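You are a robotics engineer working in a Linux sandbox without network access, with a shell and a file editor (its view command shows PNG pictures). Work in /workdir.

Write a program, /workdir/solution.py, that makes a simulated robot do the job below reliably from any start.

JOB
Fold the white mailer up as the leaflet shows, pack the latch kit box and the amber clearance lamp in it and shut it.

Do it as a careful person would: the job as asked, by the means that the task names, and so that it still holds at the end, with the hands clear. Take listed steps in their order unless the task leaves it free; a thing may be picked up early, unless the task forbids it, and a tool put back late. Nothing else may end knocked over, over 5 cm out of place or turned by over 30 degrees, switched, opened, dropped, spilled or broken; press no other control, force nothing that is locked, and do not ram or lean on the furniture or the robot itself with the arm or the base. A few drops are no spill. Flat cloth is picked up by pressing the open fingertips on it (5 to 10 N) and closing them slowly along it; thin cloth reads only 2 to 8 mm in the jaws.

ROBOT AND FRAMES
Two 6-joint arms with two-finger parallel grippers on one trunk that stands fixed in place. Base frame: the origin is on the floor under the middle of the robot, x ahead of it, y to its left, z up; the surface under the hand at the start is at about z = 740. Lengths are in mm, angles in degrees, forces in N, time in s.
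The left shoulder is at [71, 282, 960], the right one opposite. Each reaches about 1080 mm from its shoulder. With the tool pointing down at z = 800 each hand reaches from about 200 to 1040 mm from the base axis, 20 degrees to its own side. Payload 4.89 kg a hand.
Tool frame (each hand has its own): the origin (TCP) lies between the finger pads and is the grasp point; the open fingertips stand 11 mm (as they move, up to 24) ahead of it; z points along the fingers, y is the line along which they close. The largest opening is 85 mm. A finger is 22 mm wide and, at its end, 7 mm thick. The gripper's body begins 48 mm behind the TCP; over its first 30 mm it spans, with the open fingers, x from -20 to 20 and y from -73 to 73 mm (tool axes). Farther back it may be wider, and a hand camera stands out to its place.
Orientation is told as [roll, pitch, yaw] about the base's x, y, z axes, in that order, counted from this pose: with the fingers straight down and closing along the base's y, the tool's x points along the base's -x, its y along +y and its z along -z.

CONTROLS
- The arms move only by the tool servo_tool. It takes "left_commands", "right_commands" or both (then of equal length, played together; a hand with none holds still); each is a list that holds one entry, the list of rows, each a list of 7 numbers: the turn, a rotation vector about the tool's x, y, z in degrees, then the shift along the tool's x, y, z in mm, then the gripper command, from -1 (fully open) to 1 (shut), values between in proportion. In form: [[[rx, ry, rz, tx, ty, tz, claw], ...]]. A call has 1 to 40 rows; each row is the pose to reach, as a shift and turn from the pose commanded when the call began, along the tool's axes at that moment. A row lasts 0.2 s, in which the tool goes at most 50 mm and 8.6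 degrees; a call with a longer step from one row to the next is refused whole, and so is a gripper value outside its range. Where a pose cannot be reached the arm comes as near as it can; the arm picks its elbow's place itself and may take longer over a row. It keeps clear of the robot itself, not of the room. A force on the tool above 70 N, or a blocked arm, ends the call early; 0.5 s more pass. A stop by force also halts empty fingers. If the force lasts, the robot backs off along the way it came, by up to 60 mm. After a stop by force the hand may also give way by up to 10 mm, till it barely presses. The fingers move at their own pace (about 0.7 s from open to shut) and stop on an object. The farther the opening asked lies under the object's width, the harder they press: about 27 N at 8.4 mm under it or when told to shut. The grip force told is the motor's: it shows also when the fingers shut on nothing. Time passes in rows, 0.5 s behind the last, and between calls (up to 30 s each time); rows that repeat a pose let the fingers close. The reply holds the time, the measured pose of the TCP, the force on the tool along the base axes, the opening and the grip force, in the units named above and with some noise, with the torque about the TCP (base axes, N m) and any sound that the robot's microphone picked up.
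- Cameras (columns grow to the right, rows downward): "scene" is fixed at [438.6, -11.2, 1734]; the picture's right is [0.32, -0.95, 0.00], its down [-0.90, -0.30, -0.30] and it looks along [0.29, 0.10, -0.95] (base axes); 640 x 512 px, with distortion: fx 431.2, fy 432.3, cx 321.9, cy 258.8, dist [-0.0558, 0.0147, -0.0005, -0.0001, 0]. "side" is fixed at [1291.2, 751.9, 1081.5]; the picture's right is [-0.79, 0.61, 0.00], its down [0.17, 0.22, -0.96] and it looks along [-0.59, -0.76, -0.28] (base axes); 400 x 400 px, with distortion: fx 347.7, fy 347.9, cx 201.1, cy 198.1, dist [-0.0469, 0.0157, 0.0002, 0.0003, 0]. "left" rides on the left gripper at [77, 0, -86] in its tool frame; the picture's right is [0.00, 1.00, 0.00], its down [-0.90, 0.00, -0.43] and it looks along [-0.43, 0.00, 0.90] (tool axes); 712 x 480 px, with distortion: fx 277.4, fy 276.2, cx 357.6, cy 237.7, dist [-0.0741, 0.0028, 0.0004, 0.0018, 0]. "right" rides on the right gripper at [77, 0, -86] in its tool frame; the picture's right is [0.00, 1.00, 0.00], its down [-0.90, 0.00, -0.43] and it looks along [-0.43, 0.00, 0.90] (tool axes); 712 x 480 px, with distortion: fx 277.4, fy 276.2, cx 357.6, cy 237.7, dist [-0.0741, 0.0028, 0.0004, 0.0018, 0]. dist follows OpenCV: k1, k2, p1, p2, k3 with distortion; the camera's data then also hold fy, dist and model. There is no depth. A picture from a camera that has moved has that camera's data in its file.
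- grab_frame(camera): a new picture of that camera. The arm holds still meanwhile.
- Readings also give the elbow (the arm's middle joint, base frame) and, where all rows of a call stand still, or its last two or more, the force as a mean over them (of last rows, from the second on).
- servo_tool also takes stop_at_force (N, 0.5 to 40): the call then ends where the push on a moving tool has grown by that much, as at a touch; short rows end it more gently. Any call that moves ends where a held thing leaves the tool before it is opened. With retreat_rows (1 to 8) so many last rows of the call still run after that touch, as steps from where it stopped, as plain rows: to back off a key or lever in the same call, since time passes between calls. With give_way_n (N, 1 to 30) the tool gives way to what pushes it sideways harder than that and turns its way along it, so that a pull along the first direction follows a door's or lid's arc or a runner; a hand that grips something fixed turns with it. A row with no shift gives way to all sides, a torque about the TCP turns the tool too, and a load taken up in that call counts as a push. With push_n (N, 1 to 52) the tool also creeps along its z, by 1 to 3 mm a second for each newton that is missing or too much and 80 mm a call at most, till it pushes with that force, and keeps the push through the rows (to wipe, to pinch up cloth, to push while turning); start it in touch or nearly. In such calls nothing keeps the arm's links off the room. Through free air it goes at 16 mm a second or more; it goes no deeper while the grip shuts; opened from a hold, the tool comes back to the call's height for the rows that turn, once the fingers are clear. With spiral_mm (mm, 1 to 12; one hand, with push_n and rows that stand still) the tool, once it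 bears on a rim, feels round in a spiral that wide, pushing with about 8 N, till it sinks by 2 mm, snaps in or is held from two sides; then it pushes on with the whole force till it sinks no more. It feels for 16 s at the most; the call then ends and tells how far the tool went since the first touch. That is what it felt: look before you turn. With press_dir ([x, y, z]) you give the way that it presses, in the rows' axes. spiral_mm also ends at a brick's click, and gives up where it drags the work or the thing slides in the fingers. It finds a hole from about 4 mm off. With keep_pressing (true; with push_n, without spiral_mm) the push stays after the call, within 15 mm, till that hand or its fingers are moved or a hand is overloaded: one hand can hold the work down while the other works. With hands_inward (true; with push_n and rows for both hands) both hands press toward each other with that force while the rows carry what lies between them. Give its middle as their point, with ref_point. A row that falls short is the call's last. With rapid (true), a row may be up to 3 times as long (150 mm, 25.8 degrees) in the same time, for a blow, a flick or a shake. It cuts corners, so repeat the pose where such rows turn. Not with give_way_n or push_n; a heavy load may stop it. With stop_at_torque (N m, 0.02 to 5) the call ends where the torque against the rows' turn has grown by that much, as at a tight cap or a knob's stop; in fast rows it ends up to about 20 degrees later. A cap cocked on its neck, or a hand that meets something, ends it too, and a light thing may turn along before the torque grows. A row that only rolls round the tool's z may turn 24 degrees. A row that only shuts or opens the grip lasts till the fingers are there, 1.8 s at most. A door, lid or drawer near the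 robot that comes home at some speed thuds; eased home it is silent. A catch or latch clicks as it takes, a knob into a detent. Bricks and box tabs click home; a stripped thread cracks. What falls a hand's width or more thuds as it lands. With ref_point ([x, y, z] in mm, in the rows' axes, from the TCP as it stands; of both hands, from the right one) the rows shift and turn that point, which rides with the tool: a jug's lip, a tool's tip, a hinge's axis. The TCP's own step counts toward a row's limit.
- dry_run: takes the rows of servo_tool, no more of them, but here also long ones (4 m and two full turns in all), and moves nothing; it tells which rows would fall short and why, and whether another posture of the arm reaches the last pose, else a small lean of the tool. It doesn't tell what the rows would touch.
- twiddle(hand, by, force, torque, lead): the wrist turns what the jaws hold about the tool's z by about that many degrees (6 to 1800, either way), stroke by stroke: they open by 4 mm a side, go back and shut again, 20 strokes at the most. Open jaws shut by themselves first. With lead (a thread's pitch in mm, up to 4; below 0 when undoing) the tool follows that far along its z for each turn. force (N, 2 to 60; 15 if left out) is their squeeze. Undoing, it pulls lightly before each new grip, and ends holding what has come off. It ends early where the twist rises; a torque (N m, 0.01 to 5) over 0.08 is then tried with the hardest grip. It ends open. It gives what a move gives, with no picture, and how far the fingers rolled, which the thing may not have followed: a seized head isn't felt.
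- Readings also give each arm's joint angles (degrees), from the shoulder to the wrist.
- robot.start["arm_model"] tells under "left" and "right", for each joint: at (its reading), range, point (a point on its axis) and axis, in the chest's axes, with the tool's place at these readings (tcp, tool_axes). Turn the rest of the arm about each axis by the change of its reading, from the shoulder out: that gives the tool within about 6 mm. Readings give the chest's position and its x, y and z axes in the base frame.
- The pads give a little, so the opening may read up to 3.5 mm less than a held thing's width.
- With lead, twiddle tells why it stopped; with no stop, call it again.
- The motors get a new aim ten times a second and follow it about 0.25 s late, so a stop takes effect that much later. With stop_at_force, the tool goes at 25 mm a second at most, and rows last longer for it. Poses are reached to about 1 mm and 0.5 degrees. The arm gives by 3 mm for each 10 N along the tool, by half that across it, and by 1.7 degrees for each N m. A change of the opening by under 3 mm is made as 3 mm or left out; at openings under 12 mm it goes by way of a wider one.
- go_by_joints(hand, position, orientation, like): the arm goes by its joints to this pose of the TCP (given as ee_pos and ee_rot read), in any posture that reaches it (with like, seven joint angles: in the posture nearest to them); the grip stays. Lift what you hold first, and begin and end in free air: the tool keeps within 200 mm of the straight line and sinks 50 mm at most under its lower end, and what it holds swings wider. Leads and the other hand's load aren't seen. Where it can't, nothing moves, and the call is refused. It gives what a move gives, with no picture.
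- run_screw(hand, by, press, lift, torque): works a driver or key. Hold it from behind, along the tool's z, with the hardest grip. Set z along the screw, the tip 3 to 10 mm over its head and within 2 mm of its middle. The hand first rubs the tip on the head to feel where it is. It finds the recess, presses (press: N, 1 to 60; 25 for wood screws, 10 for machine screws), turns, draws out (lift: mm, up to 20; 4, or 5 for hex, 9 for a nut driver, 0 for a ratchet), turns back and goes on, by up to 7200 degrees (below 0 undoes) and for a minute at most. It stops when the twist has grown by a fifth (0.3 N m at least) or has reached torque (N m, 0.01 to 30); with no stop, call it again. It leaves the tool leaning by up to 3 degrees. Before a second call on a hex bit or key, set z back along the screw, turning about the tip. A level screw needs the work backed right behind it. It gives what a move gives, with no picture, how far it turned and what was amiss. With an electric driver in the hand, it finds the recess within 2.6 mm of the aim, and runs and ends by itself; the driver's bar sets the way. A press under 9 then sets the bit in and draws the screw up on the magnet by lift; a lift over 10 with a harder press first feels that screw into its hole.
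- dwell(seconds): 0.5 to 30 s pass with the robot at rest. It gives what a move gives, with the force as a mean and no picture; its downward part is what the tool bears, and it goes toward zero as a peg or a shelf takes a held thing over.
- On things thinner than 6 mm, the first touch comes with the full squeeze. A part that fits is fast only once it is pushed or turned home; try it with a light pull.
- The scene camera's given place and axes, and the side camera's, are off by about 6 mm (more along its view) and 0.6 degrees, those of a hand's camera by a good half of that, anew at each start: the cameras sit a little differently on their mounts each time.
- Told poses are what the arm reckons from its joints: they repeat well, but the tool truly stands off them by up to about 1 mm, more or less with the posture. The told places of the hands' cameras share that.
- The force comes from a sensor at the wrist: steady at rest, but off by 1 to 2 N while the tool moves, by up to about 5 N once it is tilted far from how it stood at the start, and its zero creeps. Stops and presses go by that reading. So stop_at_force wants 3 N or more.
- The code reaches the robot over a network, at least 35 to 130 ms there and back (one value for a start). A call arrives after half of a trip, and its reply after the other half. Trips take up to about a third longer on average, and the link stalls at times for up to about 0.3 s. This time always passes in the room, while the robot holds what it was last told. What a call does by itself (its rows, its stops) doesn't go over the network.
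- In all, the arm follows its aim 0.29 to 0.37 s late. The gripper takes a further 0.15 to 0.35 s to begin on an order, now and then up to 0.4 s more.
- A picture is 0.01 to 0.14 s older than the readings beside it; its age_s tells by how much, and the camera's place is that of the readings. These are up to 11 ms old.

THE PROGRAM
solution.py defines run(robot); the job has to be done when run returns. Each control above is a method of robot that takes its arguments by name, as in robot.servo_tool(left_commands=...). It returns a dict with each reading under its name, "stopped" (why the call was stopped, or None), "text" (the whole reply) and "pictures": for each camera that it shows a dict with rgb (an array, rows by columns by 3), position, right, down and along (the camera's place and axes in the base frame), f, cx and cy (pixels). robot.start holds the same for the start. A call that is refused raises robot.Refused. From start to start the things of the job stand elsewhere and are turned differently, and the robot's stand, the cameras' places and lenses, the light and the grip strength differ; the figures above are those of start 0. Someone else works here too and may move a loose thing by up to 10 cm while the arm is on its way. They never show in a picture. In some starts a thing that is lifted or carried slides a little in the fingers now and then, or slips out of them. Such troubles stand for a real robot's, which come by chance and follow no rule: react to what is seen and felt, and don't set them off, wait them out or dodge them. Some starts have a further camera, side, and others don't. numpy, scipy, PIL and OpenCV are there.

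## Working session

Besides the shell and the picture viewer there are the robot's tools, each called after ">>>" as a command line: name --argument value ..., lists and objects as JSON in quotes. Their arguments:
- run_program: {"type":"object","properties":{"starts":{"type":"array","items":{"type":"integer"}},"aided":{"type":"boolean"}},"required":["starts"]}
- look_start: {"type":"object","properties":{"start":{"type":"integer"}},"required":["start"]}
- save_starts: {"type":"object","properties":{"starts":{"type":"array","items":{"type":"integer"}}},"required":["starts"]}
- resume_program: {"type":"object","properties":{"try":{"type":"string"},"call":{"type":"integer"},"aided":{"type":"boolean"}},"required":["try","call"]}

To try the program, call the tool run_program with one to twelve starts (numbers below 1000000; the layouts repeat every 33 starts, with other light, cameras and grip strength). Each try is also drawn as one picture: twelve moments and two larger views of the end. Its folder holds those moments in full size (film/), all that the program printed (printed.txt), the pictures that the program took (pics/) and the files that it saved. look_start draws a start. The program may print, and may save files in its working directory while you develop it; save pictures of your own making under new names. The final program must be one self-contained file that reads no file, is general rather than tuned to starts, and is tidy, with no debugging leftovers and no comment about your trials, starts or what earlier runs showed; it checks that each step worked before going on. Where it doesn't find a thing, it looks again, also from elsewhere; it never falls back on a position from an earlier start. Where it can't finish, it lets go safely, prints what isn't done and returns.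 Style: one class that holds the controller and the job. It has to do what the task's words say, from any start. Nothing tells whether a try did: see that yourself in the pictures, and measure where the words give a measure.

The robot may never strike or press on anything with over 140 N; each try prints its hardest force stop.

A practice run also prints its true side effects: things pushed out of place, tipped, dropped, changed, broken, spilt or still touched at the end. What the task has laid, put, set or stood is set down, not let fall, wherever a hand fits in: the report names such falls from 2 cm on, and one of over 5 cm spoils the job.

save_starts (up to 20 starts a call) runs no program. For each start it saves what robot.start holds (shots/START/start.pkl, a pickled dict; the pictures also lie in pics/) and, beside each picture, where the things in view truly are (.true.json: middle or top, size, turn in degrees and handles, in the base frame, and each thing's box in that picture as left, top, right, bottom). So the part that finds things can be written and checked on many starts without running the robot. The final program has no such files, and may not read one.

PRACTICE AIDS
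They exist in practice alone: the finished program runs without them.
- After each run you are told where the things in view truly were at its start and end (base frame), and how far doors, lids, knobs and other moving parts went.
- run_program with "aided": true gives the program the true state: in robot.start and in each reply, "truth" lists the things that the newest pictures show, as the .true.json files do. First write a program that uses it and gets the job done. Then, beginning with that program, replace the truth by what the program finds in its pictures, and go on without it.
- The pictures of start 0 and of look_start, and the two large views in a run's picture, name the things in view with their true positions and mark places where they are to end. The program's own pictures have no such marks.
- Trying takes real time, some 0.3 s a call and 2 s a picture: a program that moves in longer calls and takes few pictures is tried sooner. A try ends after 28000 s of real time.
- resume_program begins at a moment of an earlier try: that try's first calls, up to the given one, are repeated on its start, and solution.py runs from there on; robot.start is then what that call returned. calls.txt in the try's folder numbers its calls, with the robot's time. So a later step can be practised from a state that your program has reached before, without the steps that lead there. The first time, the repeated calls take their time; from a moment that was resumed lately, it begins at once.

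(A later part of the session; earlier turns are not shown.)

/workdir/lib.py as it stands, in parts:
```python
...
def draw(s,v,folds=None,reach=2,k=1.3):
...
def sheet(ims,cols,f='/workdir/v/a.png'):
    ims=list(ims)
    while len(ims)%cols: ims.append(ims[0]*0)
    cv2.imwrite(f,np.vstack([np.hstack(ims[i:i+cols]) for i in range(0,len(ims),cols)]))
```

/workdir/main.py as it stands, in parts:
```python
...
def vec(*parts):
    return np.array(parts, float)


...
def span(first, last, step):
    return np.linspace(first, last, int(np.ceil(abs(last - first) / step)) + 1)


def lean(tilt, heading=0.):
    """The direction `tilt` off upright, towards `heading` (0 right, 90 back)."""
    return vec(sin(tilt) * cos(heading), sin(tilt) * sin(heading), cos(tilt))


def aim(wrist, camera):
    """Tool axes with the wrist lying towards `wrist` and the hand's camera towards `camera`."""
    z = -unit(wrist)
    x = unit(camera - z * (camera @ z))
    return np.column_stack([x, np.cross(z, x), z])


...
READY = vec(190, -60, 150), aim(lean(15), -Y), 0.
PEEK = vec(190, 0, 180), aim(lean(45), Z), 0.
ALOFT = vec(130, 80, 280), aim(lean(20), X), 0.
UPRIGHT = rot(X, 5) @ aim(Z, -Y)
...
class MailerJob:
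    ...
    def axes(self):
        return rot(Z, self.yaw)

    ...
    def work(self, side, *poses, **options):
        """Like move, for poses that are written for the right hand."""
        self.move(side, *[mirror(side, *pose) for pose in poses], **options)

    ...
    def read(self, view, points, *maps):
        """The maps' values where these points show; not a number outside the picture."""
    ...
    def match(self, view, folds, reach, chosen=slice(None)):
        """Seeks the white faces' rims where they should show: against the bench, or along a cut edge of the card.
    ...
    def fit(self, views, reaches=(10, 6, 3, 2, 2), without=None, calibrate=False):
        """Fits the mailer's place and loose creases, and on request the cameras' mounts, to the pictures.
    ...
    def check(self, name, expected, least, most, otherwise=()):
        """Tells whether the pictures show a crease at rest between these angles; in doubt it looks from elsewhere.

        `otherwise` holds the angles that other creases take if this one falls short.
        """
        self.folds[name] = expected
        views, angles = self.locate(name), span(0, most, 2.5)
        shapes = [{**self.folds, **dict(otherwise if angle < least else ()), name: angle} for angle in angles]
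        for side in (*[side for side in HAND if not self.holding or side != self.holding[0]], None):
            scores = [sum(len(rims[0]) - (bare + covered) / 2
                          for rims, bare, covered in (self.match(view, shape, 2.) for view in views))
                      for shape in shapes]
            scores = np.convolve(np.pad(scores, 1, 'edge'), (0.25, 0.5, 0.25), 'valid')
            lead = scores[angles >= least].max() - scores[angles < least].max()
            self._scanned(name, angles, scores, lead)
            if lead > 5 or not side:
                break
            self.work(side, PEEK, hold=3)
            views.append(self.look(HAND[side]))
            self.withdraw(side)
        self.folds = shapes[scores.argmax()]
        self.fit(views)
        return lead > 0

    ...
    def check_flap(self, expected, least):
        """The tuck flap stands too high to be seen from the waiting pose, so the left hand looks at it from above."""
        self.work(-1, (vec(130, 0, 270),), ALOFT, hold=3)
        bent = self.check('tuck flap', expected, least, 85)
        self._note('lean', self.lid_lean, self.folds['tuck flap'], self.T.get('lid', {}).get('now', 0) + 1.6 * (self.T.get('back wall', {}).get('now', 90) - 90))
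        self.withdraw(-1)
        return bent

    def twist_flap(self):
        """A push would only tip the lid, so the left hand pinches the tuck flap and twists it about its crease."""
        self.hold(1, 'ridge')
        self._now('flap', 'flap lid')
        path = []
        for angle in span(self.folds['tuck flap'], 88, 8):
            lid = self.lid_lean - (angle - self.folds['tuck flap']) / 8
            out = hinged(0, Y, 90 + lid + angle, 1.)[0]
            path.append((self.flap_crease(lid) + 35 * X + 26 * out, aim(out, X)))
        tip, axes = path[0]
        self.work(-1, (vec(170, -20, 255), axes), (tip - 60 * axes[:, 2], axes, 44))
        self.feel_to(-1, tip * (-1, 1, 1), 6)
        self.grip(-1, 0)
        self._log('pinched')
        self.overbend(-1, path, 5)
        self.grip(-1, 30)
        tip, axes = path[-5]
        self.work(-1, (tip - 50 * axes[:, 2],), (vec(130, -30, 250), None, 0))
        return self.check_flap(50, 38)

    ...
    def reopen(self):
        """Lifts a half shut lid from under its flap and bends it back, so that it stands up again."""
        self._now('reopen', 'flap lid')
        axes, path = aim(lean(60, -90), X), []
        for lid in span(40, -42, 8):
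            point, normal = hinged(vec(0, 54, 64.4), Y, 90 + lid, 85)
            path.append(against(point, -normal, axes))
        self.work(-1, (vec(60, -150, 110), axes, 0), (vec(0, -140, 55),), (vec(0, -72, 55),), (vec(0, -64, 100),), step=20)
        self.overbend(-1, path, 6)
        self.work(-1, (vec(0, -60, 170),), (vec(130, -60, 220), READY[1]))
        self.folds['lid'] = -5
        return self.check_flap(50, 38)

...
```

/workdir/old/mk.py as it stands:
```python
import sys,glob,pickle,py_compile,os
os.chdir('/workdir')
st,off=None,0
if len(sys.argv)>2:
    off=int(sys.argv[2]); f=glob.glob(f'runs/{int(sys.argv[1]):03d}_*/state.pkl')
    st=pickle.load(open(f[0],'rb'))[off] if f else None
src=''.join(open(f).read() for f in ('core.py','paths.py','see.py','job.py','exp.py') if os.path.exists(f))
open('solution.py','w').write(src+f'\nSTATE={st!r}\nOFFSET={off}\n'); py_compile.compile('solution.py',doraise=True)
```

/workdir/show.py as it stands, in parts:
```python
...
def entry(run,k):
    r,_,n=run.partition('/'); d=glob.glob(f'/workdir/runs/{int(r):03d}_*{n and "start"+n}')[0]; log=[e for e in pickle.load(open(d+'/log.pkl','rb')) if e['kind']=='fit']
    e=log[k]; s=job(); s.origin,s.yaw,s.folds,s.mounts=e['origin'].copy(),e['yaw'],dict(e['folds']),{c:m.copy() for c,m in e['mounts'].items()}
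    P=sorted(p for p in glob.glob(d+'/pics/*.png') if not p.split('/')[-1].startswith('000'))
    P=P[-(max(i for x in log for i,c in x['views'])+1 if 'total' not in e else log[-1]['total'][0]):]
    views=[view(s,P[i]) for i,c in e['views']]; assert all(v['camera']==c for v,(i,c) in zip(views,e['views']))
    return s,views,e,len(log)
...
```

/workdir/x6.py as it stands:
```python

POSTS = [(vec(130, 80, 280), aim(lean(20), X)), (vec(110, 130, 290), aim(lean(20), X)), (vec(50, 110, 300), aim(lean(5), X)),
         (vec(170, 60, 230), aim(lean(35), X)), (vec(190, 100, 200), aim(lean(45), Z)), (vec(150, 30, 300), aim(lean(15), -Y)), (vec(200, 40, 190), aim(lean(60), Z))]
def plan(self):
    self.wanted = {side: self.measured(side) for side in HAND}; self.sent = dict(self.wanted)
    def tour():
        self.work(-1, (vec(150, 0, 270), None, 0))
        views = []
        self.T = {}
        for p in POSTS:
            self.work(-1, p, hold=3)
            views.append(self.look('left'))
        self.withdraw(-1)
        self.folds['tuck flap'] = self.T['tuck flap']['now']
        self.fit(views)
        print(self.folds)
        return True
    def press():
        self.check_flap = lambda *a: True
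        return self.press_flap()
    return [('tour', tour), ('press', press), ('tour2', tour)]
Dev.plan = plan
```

>>> resume_program --try "048_start5" --call 498 --aided true

```text
start 5: the program ran to its end; ended at 945 s after 10 calls; force stops 0; side effects: ml box right side is still touched; ml box right roll is still touched; picture: runs/059_start5/film.png
truly, at the start (base frame, mm): white mailer middle [750.0, 62.0, 741.0], turned -152.0 degrees; latch kit box middle [987.0, 317.0, 749.0], turned -139.0 degrees; white mailer inside top [752.0, 58.0, 743.0], turned -152.0 degrees; amber clearance lamp middle [558.0, -171.0, 749.0], turned -153.0 degrees; white mailer right lid wing middle [736.0, -137.0, 741.0], turned to 0.0 degrees (shut 90.0, open 0.0); white mailer right back ear middle [689.0, -66.0, 741.0], turned to 0.0 degrees (shut 90.0, open 0.0); white mailer right inner wall middle [578.0, -29.0, 741.0], turned to 0.0 degrees (shut 90.0, open 0.0); white mailer right wall top middle [608.0, -13.0, 741.0], turned to 0.0 degrees (shut 90.0, open 0.0); white mailer right outer wall middle [639.0, 3.0, 741.0], turned to -0.0 degrees (shut 90.0, open 0.0); white mailer lid middle [829.0, -88.0, 741.0], turned to -0.0 degrees (shut 90.0, open 0.0); white mailer back wall middle [790.0, -14.0, 741.0], turned to -0.0 degrees (shut 90.0, open 0.0); white mailer tuck flap middle [867.0, -159.0, 741.0], turned to -0.0 degrees (shut 90.0, open 0.0); brown bullet plug middle [656.0, -372.0, 746.0], turned 45.0 degrees; white mailer right front ear middle [610.0, 83.0, 741.0], turned to -0.0 degrees (shut 90.0, open 0.0); white mailer front wall middle [710.0, 137.0, 741.0], turned to 0.0 degrees (shut 90.0, open 0.0); white mailer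 left front ear middle [811.0, 190.0, 741.0], turned to -0.0 degrees (shut 90.0, open 0.0)
truly, at the end (base frame, mm): white mailer middle [645.0, -18.0, 741.0], turned -106.0 degrees; latch kit box middle [659.0, 21.0, 752.0], turned 163.0 degrees; white mailer inside top [649.0, -19.0, 743.0], turned -106.0 degrees; amber clearance lamp middle [641.0, -40.0, 752.0], turned 164.0 degrees; white mailer right wall top middle [620.0, -103.0, 804.0], turned to 93.3 degrees (shut 90.0, open 0.0); white mailer right outer wall middle [619.0, -107.0, 773.0], turned to 90.4 degrees (shut 90.0, open 0.0); white mailer right inner wall middle [621.0, -100.0, 773.0], turned to 86.0 degrees (shut 90.0, open 0.0); white mailer right lid wing middle [659.0, -105.0, 859.0], turned to 93.6 degrees (shut 90.0, open 0.0); white mailer front wall middle [593.0, -3.0, 773.0], turned to 89.7 degrees (shut 90.0, open 0.0); white mailer lid middle [703.0, -34.0, 857.0], turned to -5.7 degrees (shut 90.0, open 0.0); white mailer back wall middle [697.0, -32.0, 773.0], turned to 89.4 degrees (shut 90.0, open 0.0); white mailer tuck flap middle [690.0, -30.0, 929.0], turned to 49.9 degrees (shut 90.0, open 0.0); white mailer left lid wing middle [703.0, 49.0, 859.0], turned to 94.1 degrees (shut 90.0, open 0.0); white mailer left wall top middle [669.0, 69.0, 804.0], turned to 92.9 degrees (shut 90.0, open 0.0); white mailer left inner wall middle [668.0, 66.0, 773.0], turned to 86.5 degrees (shut 90.0, open 0.0); white mailer left front ear middle [640.0, 77.0, 772.0], turned to 89.5 degrees (shut 90.0, open 0.0)
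truly, parts that move: white mailer right lid wing turns from 90 (shut) to 0 (open) degrees: 0 at the start, 0 to 93.6 on the way, 93.6 at the end; white mailer right back ear turns from 90 (shut) to 0 (open) degrees: 0 at the start, 0 to 0 on the way, 0 at the end; white mailer right inner wall turns from 90 (shut) to 0 (open) degrees: 0 at the start, 0 to 86 on the way, 86 at the end; white mailer right wall top turns from 90 (shut) to 0 (open) degrees: 0 at the start, 0 to 93.3 on the way, 93.3 at the end; white mailer right outer wall turns from 90 (shut) to 0 (open) degrees: -0 at the start, -0 to 90.4 on the way, 90.4 at the end; white mailer lid turns from 90 (shut) to 0 (open) degrees: -0 at the start, -5.8 to -0 on the way, -5.7 at the end; white mailer back wall turns from 90 (shut) to 0 (open) degrees: -0 at the start, -0 to 89.4 on the way, 89.4 at the end; white mailer tuck flap turns from 90 (shut) to 0 (open) degrees: -0 at the start, -0 to 49.9 on the way, 49.9 at the end
Trouble: a pose is out of reach
  FAILED tour ()
Not done: tour, press, tour2
```

```bash
cd /workdir && cat runs/059_start5/dev.txt | cut -c1-150; cat > t7.py <<'E'
from show import *
import contextlib,io
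np.set_printoptions(precision=0,suppress=True,linewidth=220)
ims=[]
for k in (0,1):
    s,views,e,n=entry('59',k)
    with contextlib.redirect_stdout(io.StringIO()): s.fit(views)
    print(e['angles'].get('tuck flap'),s.folds['tuck flap'],s.lid_lean)
    A=span(0,85,5); print('  ',A)
    for i,v in enumerate(views):
        sc=np.array([len(r[0])-(b+c)/2 for r,b,c in (s.match(v,{**s.folds,'tuck flap':a},2.) for a in A)])
        print(i,sc-sc.min())
        if k: ims.append(draw(s,v,k=.7))
sheet(ims,3)
E
python3 t7.py
```

```text
== tour #498 t=930
   ** left hand out of reach, approached as far as the arm can: row 11 (row 11: joint 6 at its end (1 is at the shoulder); short by 3.0 mm and 8.0 deg
Trouble: a pose is out of reach
   at play:226 < move:244 < work:248 < tour:1344 < safely:1159
   trouble l [-175.7   76.   218.3] F[-0.1 -0.3 -0.7] g0.0 r [ 98.5 -13.1  61.9] F[ 2.4 -1.3 24.2] g50.9 
  FAILED tour ()
Not done: tour, press, tour2
== END #508 t=945Traceback (most recent call last):
  File "/workdir/t7.py", line 6, in <module>
    s,views,e,n=entry('59',k)
                ~~~~~^^^^^^^^
  File "/workdir/show.py", line 6, in entry
    e=log[k]; s=job(); s.origin,s.yaw,s.folds,s.mounts=e['origin'].copy(),e['yaw'],dict(e['folds']),{c:m.copy() for c,m in e['mounts'].items()}
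      ~~~^^^
IndexError: list index out of range
```

View /workdir/v/a.png

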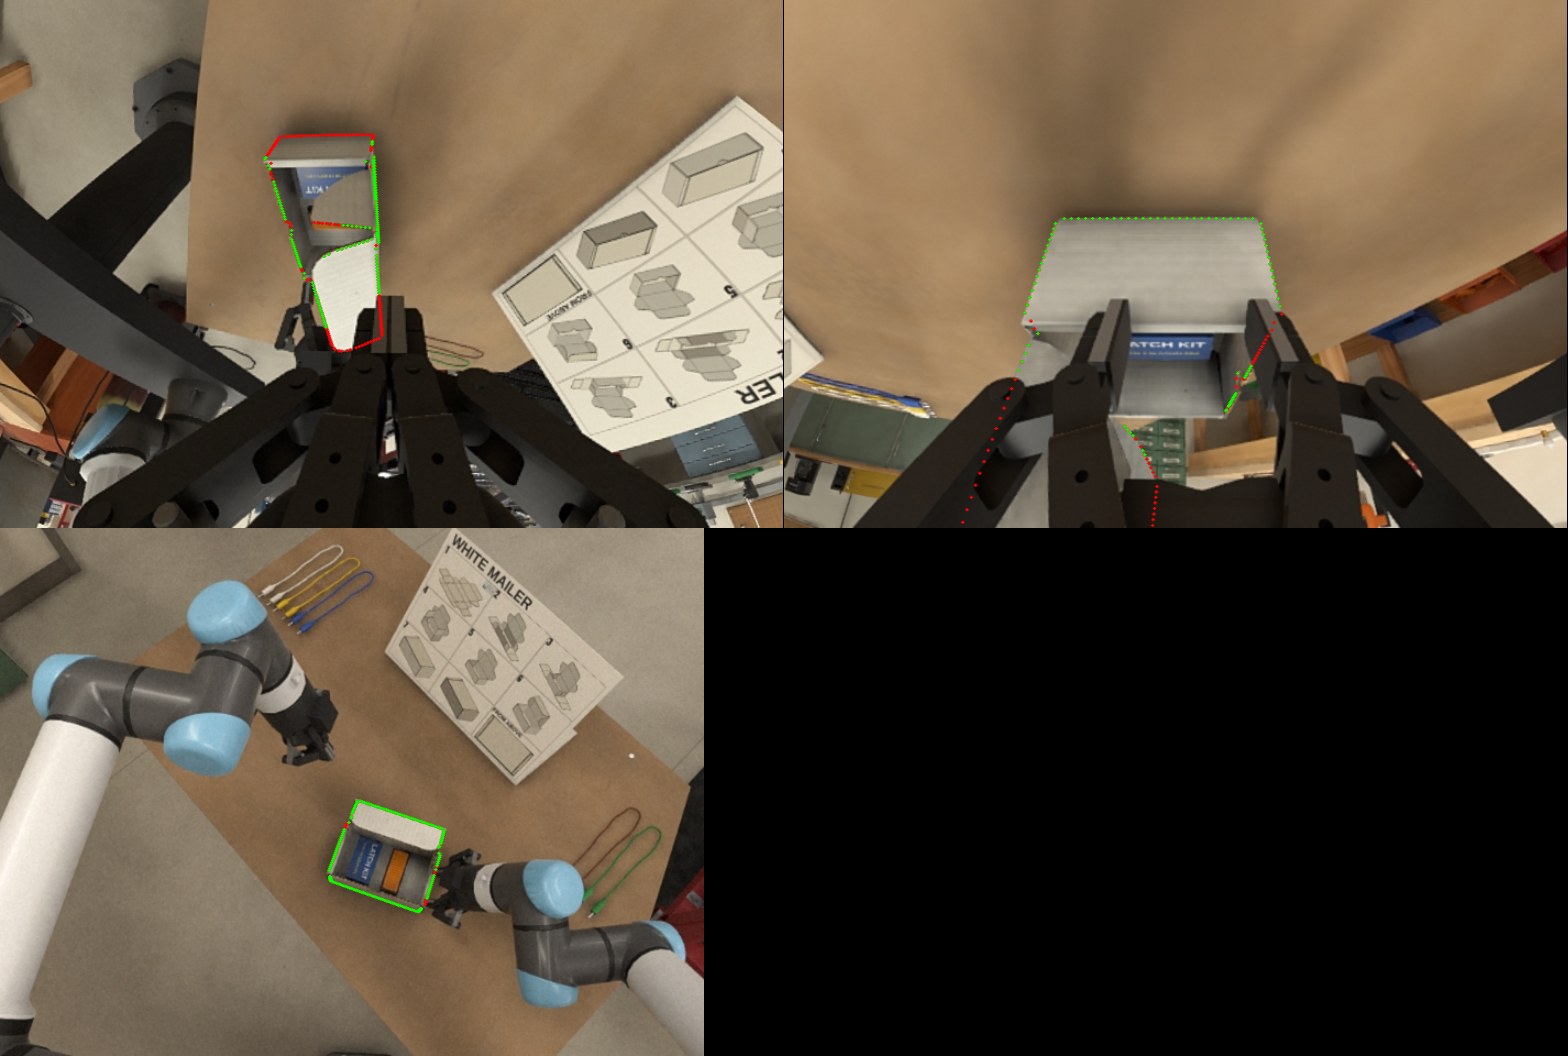

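```bash
cd /workdir && sed -i 's/self.work(side, PEEK, hold=3)/self.work(side, (None, READY[1]), PEEK, hold=3)/' main.py && sed -i 's/self.work(-1, p, hold=3)/self.work(-1, (None, READY[1]), p, hold=3)/' x6.py && sed -i "s/entry('59'/entry('60'/" t7.py && python3 mk.py 48/5 "shut" to="shut" tries=1 x=x6.py
```

```text
resume 048_start5 498 shut the lid
```

>>> resume_program --try "048_start5" --call 498 --aided true

```text
start 5: the program ran to its end; ended at 1045 s after 37 calls; force stops 0; side effects: ml box right side is still touched; ml box right roll is still touched; picture: runs/060_start5/film.png
truly, at the start (base frame, mm): white mailer middle [750.0, 62.0, 741.0], turned -152.0 degrees; latch kit box middle [987.0, 317.0, 749.0], turned -139.0 degrees; white mailer inside top [752.0, 58.0, 743.0], turned -152.0 degrees; amber clearance lamp middle [558.0, -171.0, 749.0], turned -153.0 degrees; white mailer right lid wing middle [736.0, -137.0, 741.0], turned to 0.0 degrees (shut 90.0, open 0.0); white mailer right back ear middle [689.0, -66.0, 741.0], turned to 0.0 degrees (shut 90.0, open 0.0); white mailer right inner wall middle [578.0, -29.0, 741.0], turned to 0.0 degrees (shut 90.0, open 0.0); white mailer right wall top middle [608.0, -13.0, 741.0], turned to 0.0 degrees (shut 90.0, open 0.0); white mailer right outer wall middle [639.0, 3.0, 741.0], turned to -0.0 degrees (shut 90.0, open 0.0); white mailer lid middle [829.0, -88.0, 741.0], turned to -0.0 degrees (shut 90.0, open 0.0); white mailer back wall middle [790.0, -14.0, 741.0], turned to -0.0 degrees (shut 90.0, open 0.0); white mailer tuck flap middle [867.0, -159.0, 741.0], turned to -0.0 degrees (shut 90.0, open 0.0); brown bullet plug middle [656.0, -372.0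, 746.0], turned 45.0 degrees; white mailer right front ear middle [610.0, 83.0, 741.0], turned to -0.0 degrees (shut 90.0, open 0.0); white mailer front wall middle [710.0, 137.0, 741.0], turned to 0.0 degrees (shut 90.0, open 0.0); white mailer left front ear middle [811.0, 190.0, 741.0], turned to -0.0 degrees (shut 90.0, open 0.0)
truly, at the end (base frame, mm): white mailer middle [645.0, -17.0, 741.0], turned -106.0 degrees; latch kit box middle [660.0, 22.0, 752.0], turned 164.0 degrees; white mailer inside top [649.0, -18.0, 743.0], turned -106.0 degrees; amber clearance lamp middle [642.0, -40.0, 752.0], turned 164.0 degrees; white mailer right wall top middle [621.0, -103.0, 804.0], turned to 93.3 degrees (shut 90.0, open 0.0); white mailer right outer wall middle [620.0, -106.0, 773.0], turned to 90.4 degrees (shut 90.0, open 0.0); white mailer right inner wall middle [622.0, -99.0, 773.0], turned to 86.1 degrees (shut 90.0, open 0.0); white mailer right lid wing middle [659.0, -104.0, 859.0], turned to 93.5 degrees (shut 90.0, open 0.0); white mailer front wall middle [593.0, -2.0, 773.0], turned to 89.8 degrees (shut 90.0, open 0.0); white mailer lid middle [703.0, -33.0, 857.0], turned to -5.2 degrees (shut 90.0, open 0.0); white mailer back wall middle [698.0, -32.0, 773.0], turned to 89.4 degrees (shut 90.0, open 0.0); white mailer tuck flap middle [684.0, -28.0, 921.0], turned to 70.1 degrees (shut 90.0, open 0.0); white mailer left lid wing middle [703.0, 50.0, 859.0], turned to 94.0 degrees (shut 90.0, open 0.0); white mailer left wall top middle [670.0, 70.0, 804.0], turned to 92.7 degrees (shut 90.0, open 0.0); white mailer left front ear middle [641.0, 78.0, 772.0], turned to 89.5 degrees (shut 90.0, open 0.0); white mailer left outer wall middle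 [671.0, 73.0, 773.0], turned to 89.6 degrees (shut 90.0, open 0.0)
truly, parts that move: white mailer right lid wing turns from 90 (shut) to 0 (open) degrees: 0 at the start, 0 to 93.6 on the way, 93.5 at the end; white mailer right back ear turns from 90 (shut) to 0 (open) degrees: 0 at the start, 0 to 0 on the way, 0 at the end; white mailer right inner wall turns from 90 (shut) to 0 (open) degrees: 0 at the start, 0 to 86.1 on the way, 86.1 at the end; white mailer right wall top turns from 90 (shut) to 0 (open) degrees: 0 at the start, 0 to 93.3 on the way, 93.3 at the end; white mailer right outer wall turns from 90 (shut) to 0 (open) degrees: -0 at the start, -0 to 90.4 on the way, 90.4 at the end; white mailer lid turns from 90 (shut) to 0 (open) degrees: -0 at the start, -6.6 to -0 on the way, -5.2 at the end; white mailer back wall turns from 90 (shut) to 0 (open) degrees: -0 at the start, -0 to 89.5 on the way, 89.4 at the end; white mailer tuck flap turns from 90 (shut) to 0 (open) degrees: -0 at the start, -0 to 118.5 on the way, 70.1 at the end
The mailer is folded, packed and shut.
```

```bash
cd /workdir && cat runs/060_start5/dev.txt | cut -c1-150; python3 t7.py
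```

```text
== tour #498 t=930
{'floor': 0.0, 'front wall': np.float64(90.58625993363661), 'back wall': np.float64(88.94696769527302), 'lid': np.float64(-5.24723298224494), 'tuck fl
== press #514 t=978
   over l [-15.5  15.5 153. ] F[-0.5 -0.6  2.4] g0.0 r [ 99.2 -12.9  61.7] F[ 2.6 -1.  23.3] g50.9 
== tour2 #519 t=997
{'floor': 0.0, 'front wall': np.float64(90.63066325094785), 'back wall': np.float64(89.0363477509458), 'lid': np.float64(-5.038148767441993), 'tuck fl
The mailer is folded, packed and shut.
== END #535 t=1045
49.9 49.90254264659969 -6.933181448728517
   [ 0.  5. 10. 15. 20. 25. 30. 35. 40. 45. 50. 55. 60. 65. 70. 75. 80. 85.]
0 [ 0.  5. 13. 14. 15. 14. 18. 20. 24. 56. 72. 40. 31. 28. 24. 20. 22. 23.]
1 [ 0.  4.  8. 11. 15. 15. 17. 24. 39. 54. 73. 60. 32. 27. 24. 31. 33. 40.]
2 [ 0.  2.  4.  6.  6.  6. 10. 14. 18. 40. 44. 28. 24. 19. 20. 20. 18. 18.]
3 [ 1.  0.  0.  0.  2.  4.  5.  6.  9. 11. 14. 10. 10.  8.  8.  7.  6.  6.]
4 [ 0.  0.  2.  4. 10. 16. 19. 24. 27. 54. 60. 53. 38. 30. 27. 25. 32. 44.]
5 [  0.   0.   1.   2.   5.  22.  64.  86.  61.  72. 124.  80.  70.  67.  72.  62.  62.  60.]
6 [  0.   0.   2.  16.  20.  32.  35.  32.  32.  46. 100.  56.  44.  35.  22.  16.  10.   6.]
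70.1 70.50543332756044 -6.5734556466214045
   [ 0.  5. 10. 15. 20. 25. 30. 35. 40. 45. 50. 55. 60. 65. 70. 75. 80. 85.]
0 [ 0.  8. 13. 14. 15. 14. 17. 22. 24. 28. 31. 42. 62. 66. 72. 66. 60. 62.]
1 [ 0.  4.  8. 10. 16. 17. 20. 22. 28. 33. 40. 43. 46. 52. 58. 58. 49. 34.]
2 [ 0.  3.  6.  6.  6.  7. 11. 13. 14. 14. 19. 26. 36. 38. 40. 40. 37. 30.]
3 [ 6.  6.  6.  0.  0.  3.  4.  5.  6.  6.  4. 10. 14. 17. 25. 20. 14. 14.]
4 [ 0.  0.  2.  6. 10. 14. 20. 20. 22. 24. 32. 44. 50. 58. 63. 56. 50. 32.]
5 [  0.   1.   0.   2.   4.  22.  64.  84.  56.  56.  62.  66.  68.  74. 114.  80.  72.  67.]
6 [ 0.  2.  6. 31. 26. 34. 38. 35. 34. 34. 38. 41. 44. 82. 98. 76. 50. 38.]
```

View /workdir/v/a.png

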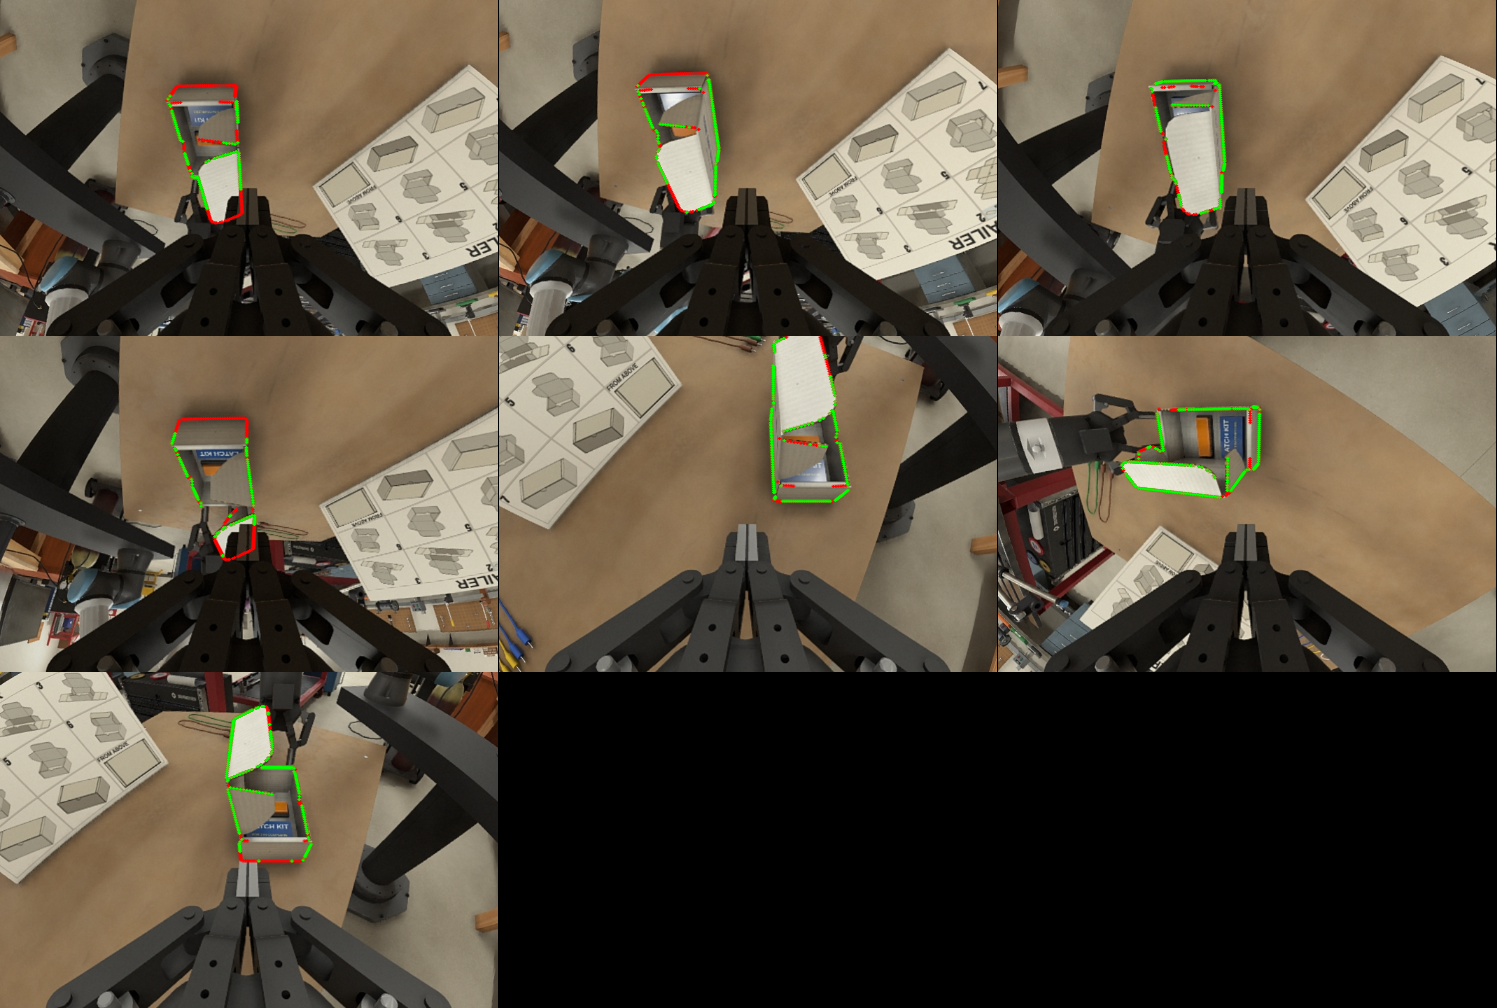

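```bash
cd /workdir && python3 - <<'E'
s=open('main.py').read()
s=s.replace("ALOFT = vec(130, 80, 280), aim(lean(20), X), 0.","ALOFT = vec(200, 40, 190), aim(lean(60), Z), 0.")
s=s.replace("self.work(-1, (vec(130, 0, 270),), ALOFT, hold=3)","self.work(-1, (vec(170, -10, 240), *READY[1:]), ALOFT, hold=3)")
s=s.replace("self.work(-1, (tip - 50 * axes[:, 2],), (vec(130, -30, 250), None, 0))","self.work(-1, (tip - 50 * axes[:, 2],), (vec(170, -30, 220),))")
s=s.replace("self.work(-1, (vec(0, -60, 170),), (vec(130, -60, 220), READY[1]))","self.work(-1, (vec(0, -60, 170),), (vec(150, -60, 200),))")
s=s.replace("self.work(side, (None, READY[1]), PEEK, hold=3)","self.work(side, PEEK, hold=3)")
open('main.py','w').write(s)
E
python3 mk.py tries=4 && python3 fake.py 5 650 0 -105 -q 2>&1 | tail -5; cat fake.py | head -40
```

```text
    s._step(what); s.skip=0; assert step(*a),what
                                    ~~~~^^^^
  File "<string>", line 1071, in twist_flap
  File "<string>", line 1049, in check_flap
AttributeError: 'Fake' object has no attribute 'T'
"""Dry check: python3 fake.py layout [x y yaw] [from=prefix] [to=prefix] [-p panels] [-v]"""
import sys,pickle, model as M, numpy as np
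from scipy.spatial import cKDTree
from kin import ARM
from geo import start,truth
exec(open('/workdir/main.py').read())
np.set_printoptions(precision=0,suppress=True,linewidth=200)
LEAF=pickle.load(open('/workdir/leaf.pkl','rb'))
class FR:
    Refused=ValueError
    def dwell(s,seconds): s.job.n+=seconds*5; return s.job.last
class Fake(MailerJob):
    def __init__(s,i,goal,panels=False,verbose=False,quiet=False):
        r=FR(); r.start=dict(start(i)); r.job=s; r.servo_tool=s.servo; r.dry_run=s.dry; MailerJob.__init__(s,r)
        T=truth(i); s.G=vec(*goal[:2],740),goal[2]; s.panels,s.verbose,s.quiet=panels,verbose,quiet
        s.true=vec(*T['white mailer']['centre'][:2],740),T['white mailer']['yaw']
        s.things={k:[vec(*T[k]['centre'][:2],740),T[k]['yaw']] for k in THINGS}
        s.q={h:np.array(r.start[HAND[h]+'_joint angles'])[[0,1,3,4,5,6]] if len(r.start[HAND[h]+'_joint angles'])==7 else None for h in HAND}
        s.cur={h:(*s.wanted[h],85.) for h in HAND}; s.ign=set(); s.tag=None; s.n=0; s.all={}; s.reset()
        a,b=LEAF[i]; u=unit(b-a); d=vec(u[1],-u[0]); s.leaf=cKDTree([vec(*(a+(b-a)*p+d*151*q),740+256*q) for p in np.linspace(0,1,50) for q in np.linspace(0,1,36)])
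    def reset(s): s.w={}; s.Q={h:[] for h in HAND}; s.call=0
    def flush(s):
        if s.tag and not s.quiet and (s.w or s.verbose):
            print(s.tag+':',' '.join(f'{k}:{d:.0f}@{i}' for k,(d,i) in s.w.items()))
            for h,Q in s.Q.items():
                if Q and s.verbose: Q=np.array(Q); print('     ',h,Q.min(0).round(),Q.max(0).round())
        for k,(d,i) in s.w.items():
            if d<s.all.get(k,(999,))[0]: s.all[k]=(round(d),s.tag)
        s.reset()
    def _step(s,what): s.flush(); s.tag=s.what=what; s.ign=set()
    def _now(s,tag,ign=''): s.flush(); s.tag=s.what+'/'+tag; s.ign=set(ign.split())
    def _log(s,tag,*a):
        if tag=='dragged': s.true=s.G
        if tag=='on top': s.things[KIT][0]=s.origin+s.axes@vec(-42,4,0)
    def _note(s,*a): pass
    _seen=_reply=_note
    def _trouble(s): import traceback; traceback.print_exc()
    def look(s,camera): return {}
    def measured(s,h): return s.cur[h][:2] if hasattr(s,'cur') else MailerJob.measured(s,h)
    def opening(s,h): return getattr(s,'width',0) or (s.cur[h][2] if hasattr(s,'cur') else 85)
```

```bash
cd /workdir && sed -i 's/        s.reset()\n    def _step/X/; s/    def _note(s,\*a): pass/    T={}\n    def _note(s,*a): pass/' fake.py && python3 fake.py 5 650 0 -105 2>&1 | tail -12 | cut -c1-200; python3 fake.py 22 690 40 -105 -q 2>&1 | tail -3 | cut -c1-600
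```

```text
raise the back wall/back 1: l.armlow:32@12.0
bend the front wall/front 1: GRIPPERS:23@8.11
shut the lid/shut: GRIPPERS:17@4.35
['5', '650', '0', '-105'] seconds 811 
['22', '690', '40', '-105'] seconds 827 {'l.armlow': (6, 'pack the latch kit box'), 'GRIPPERS': (17, 'shut the lid/shut')}
```

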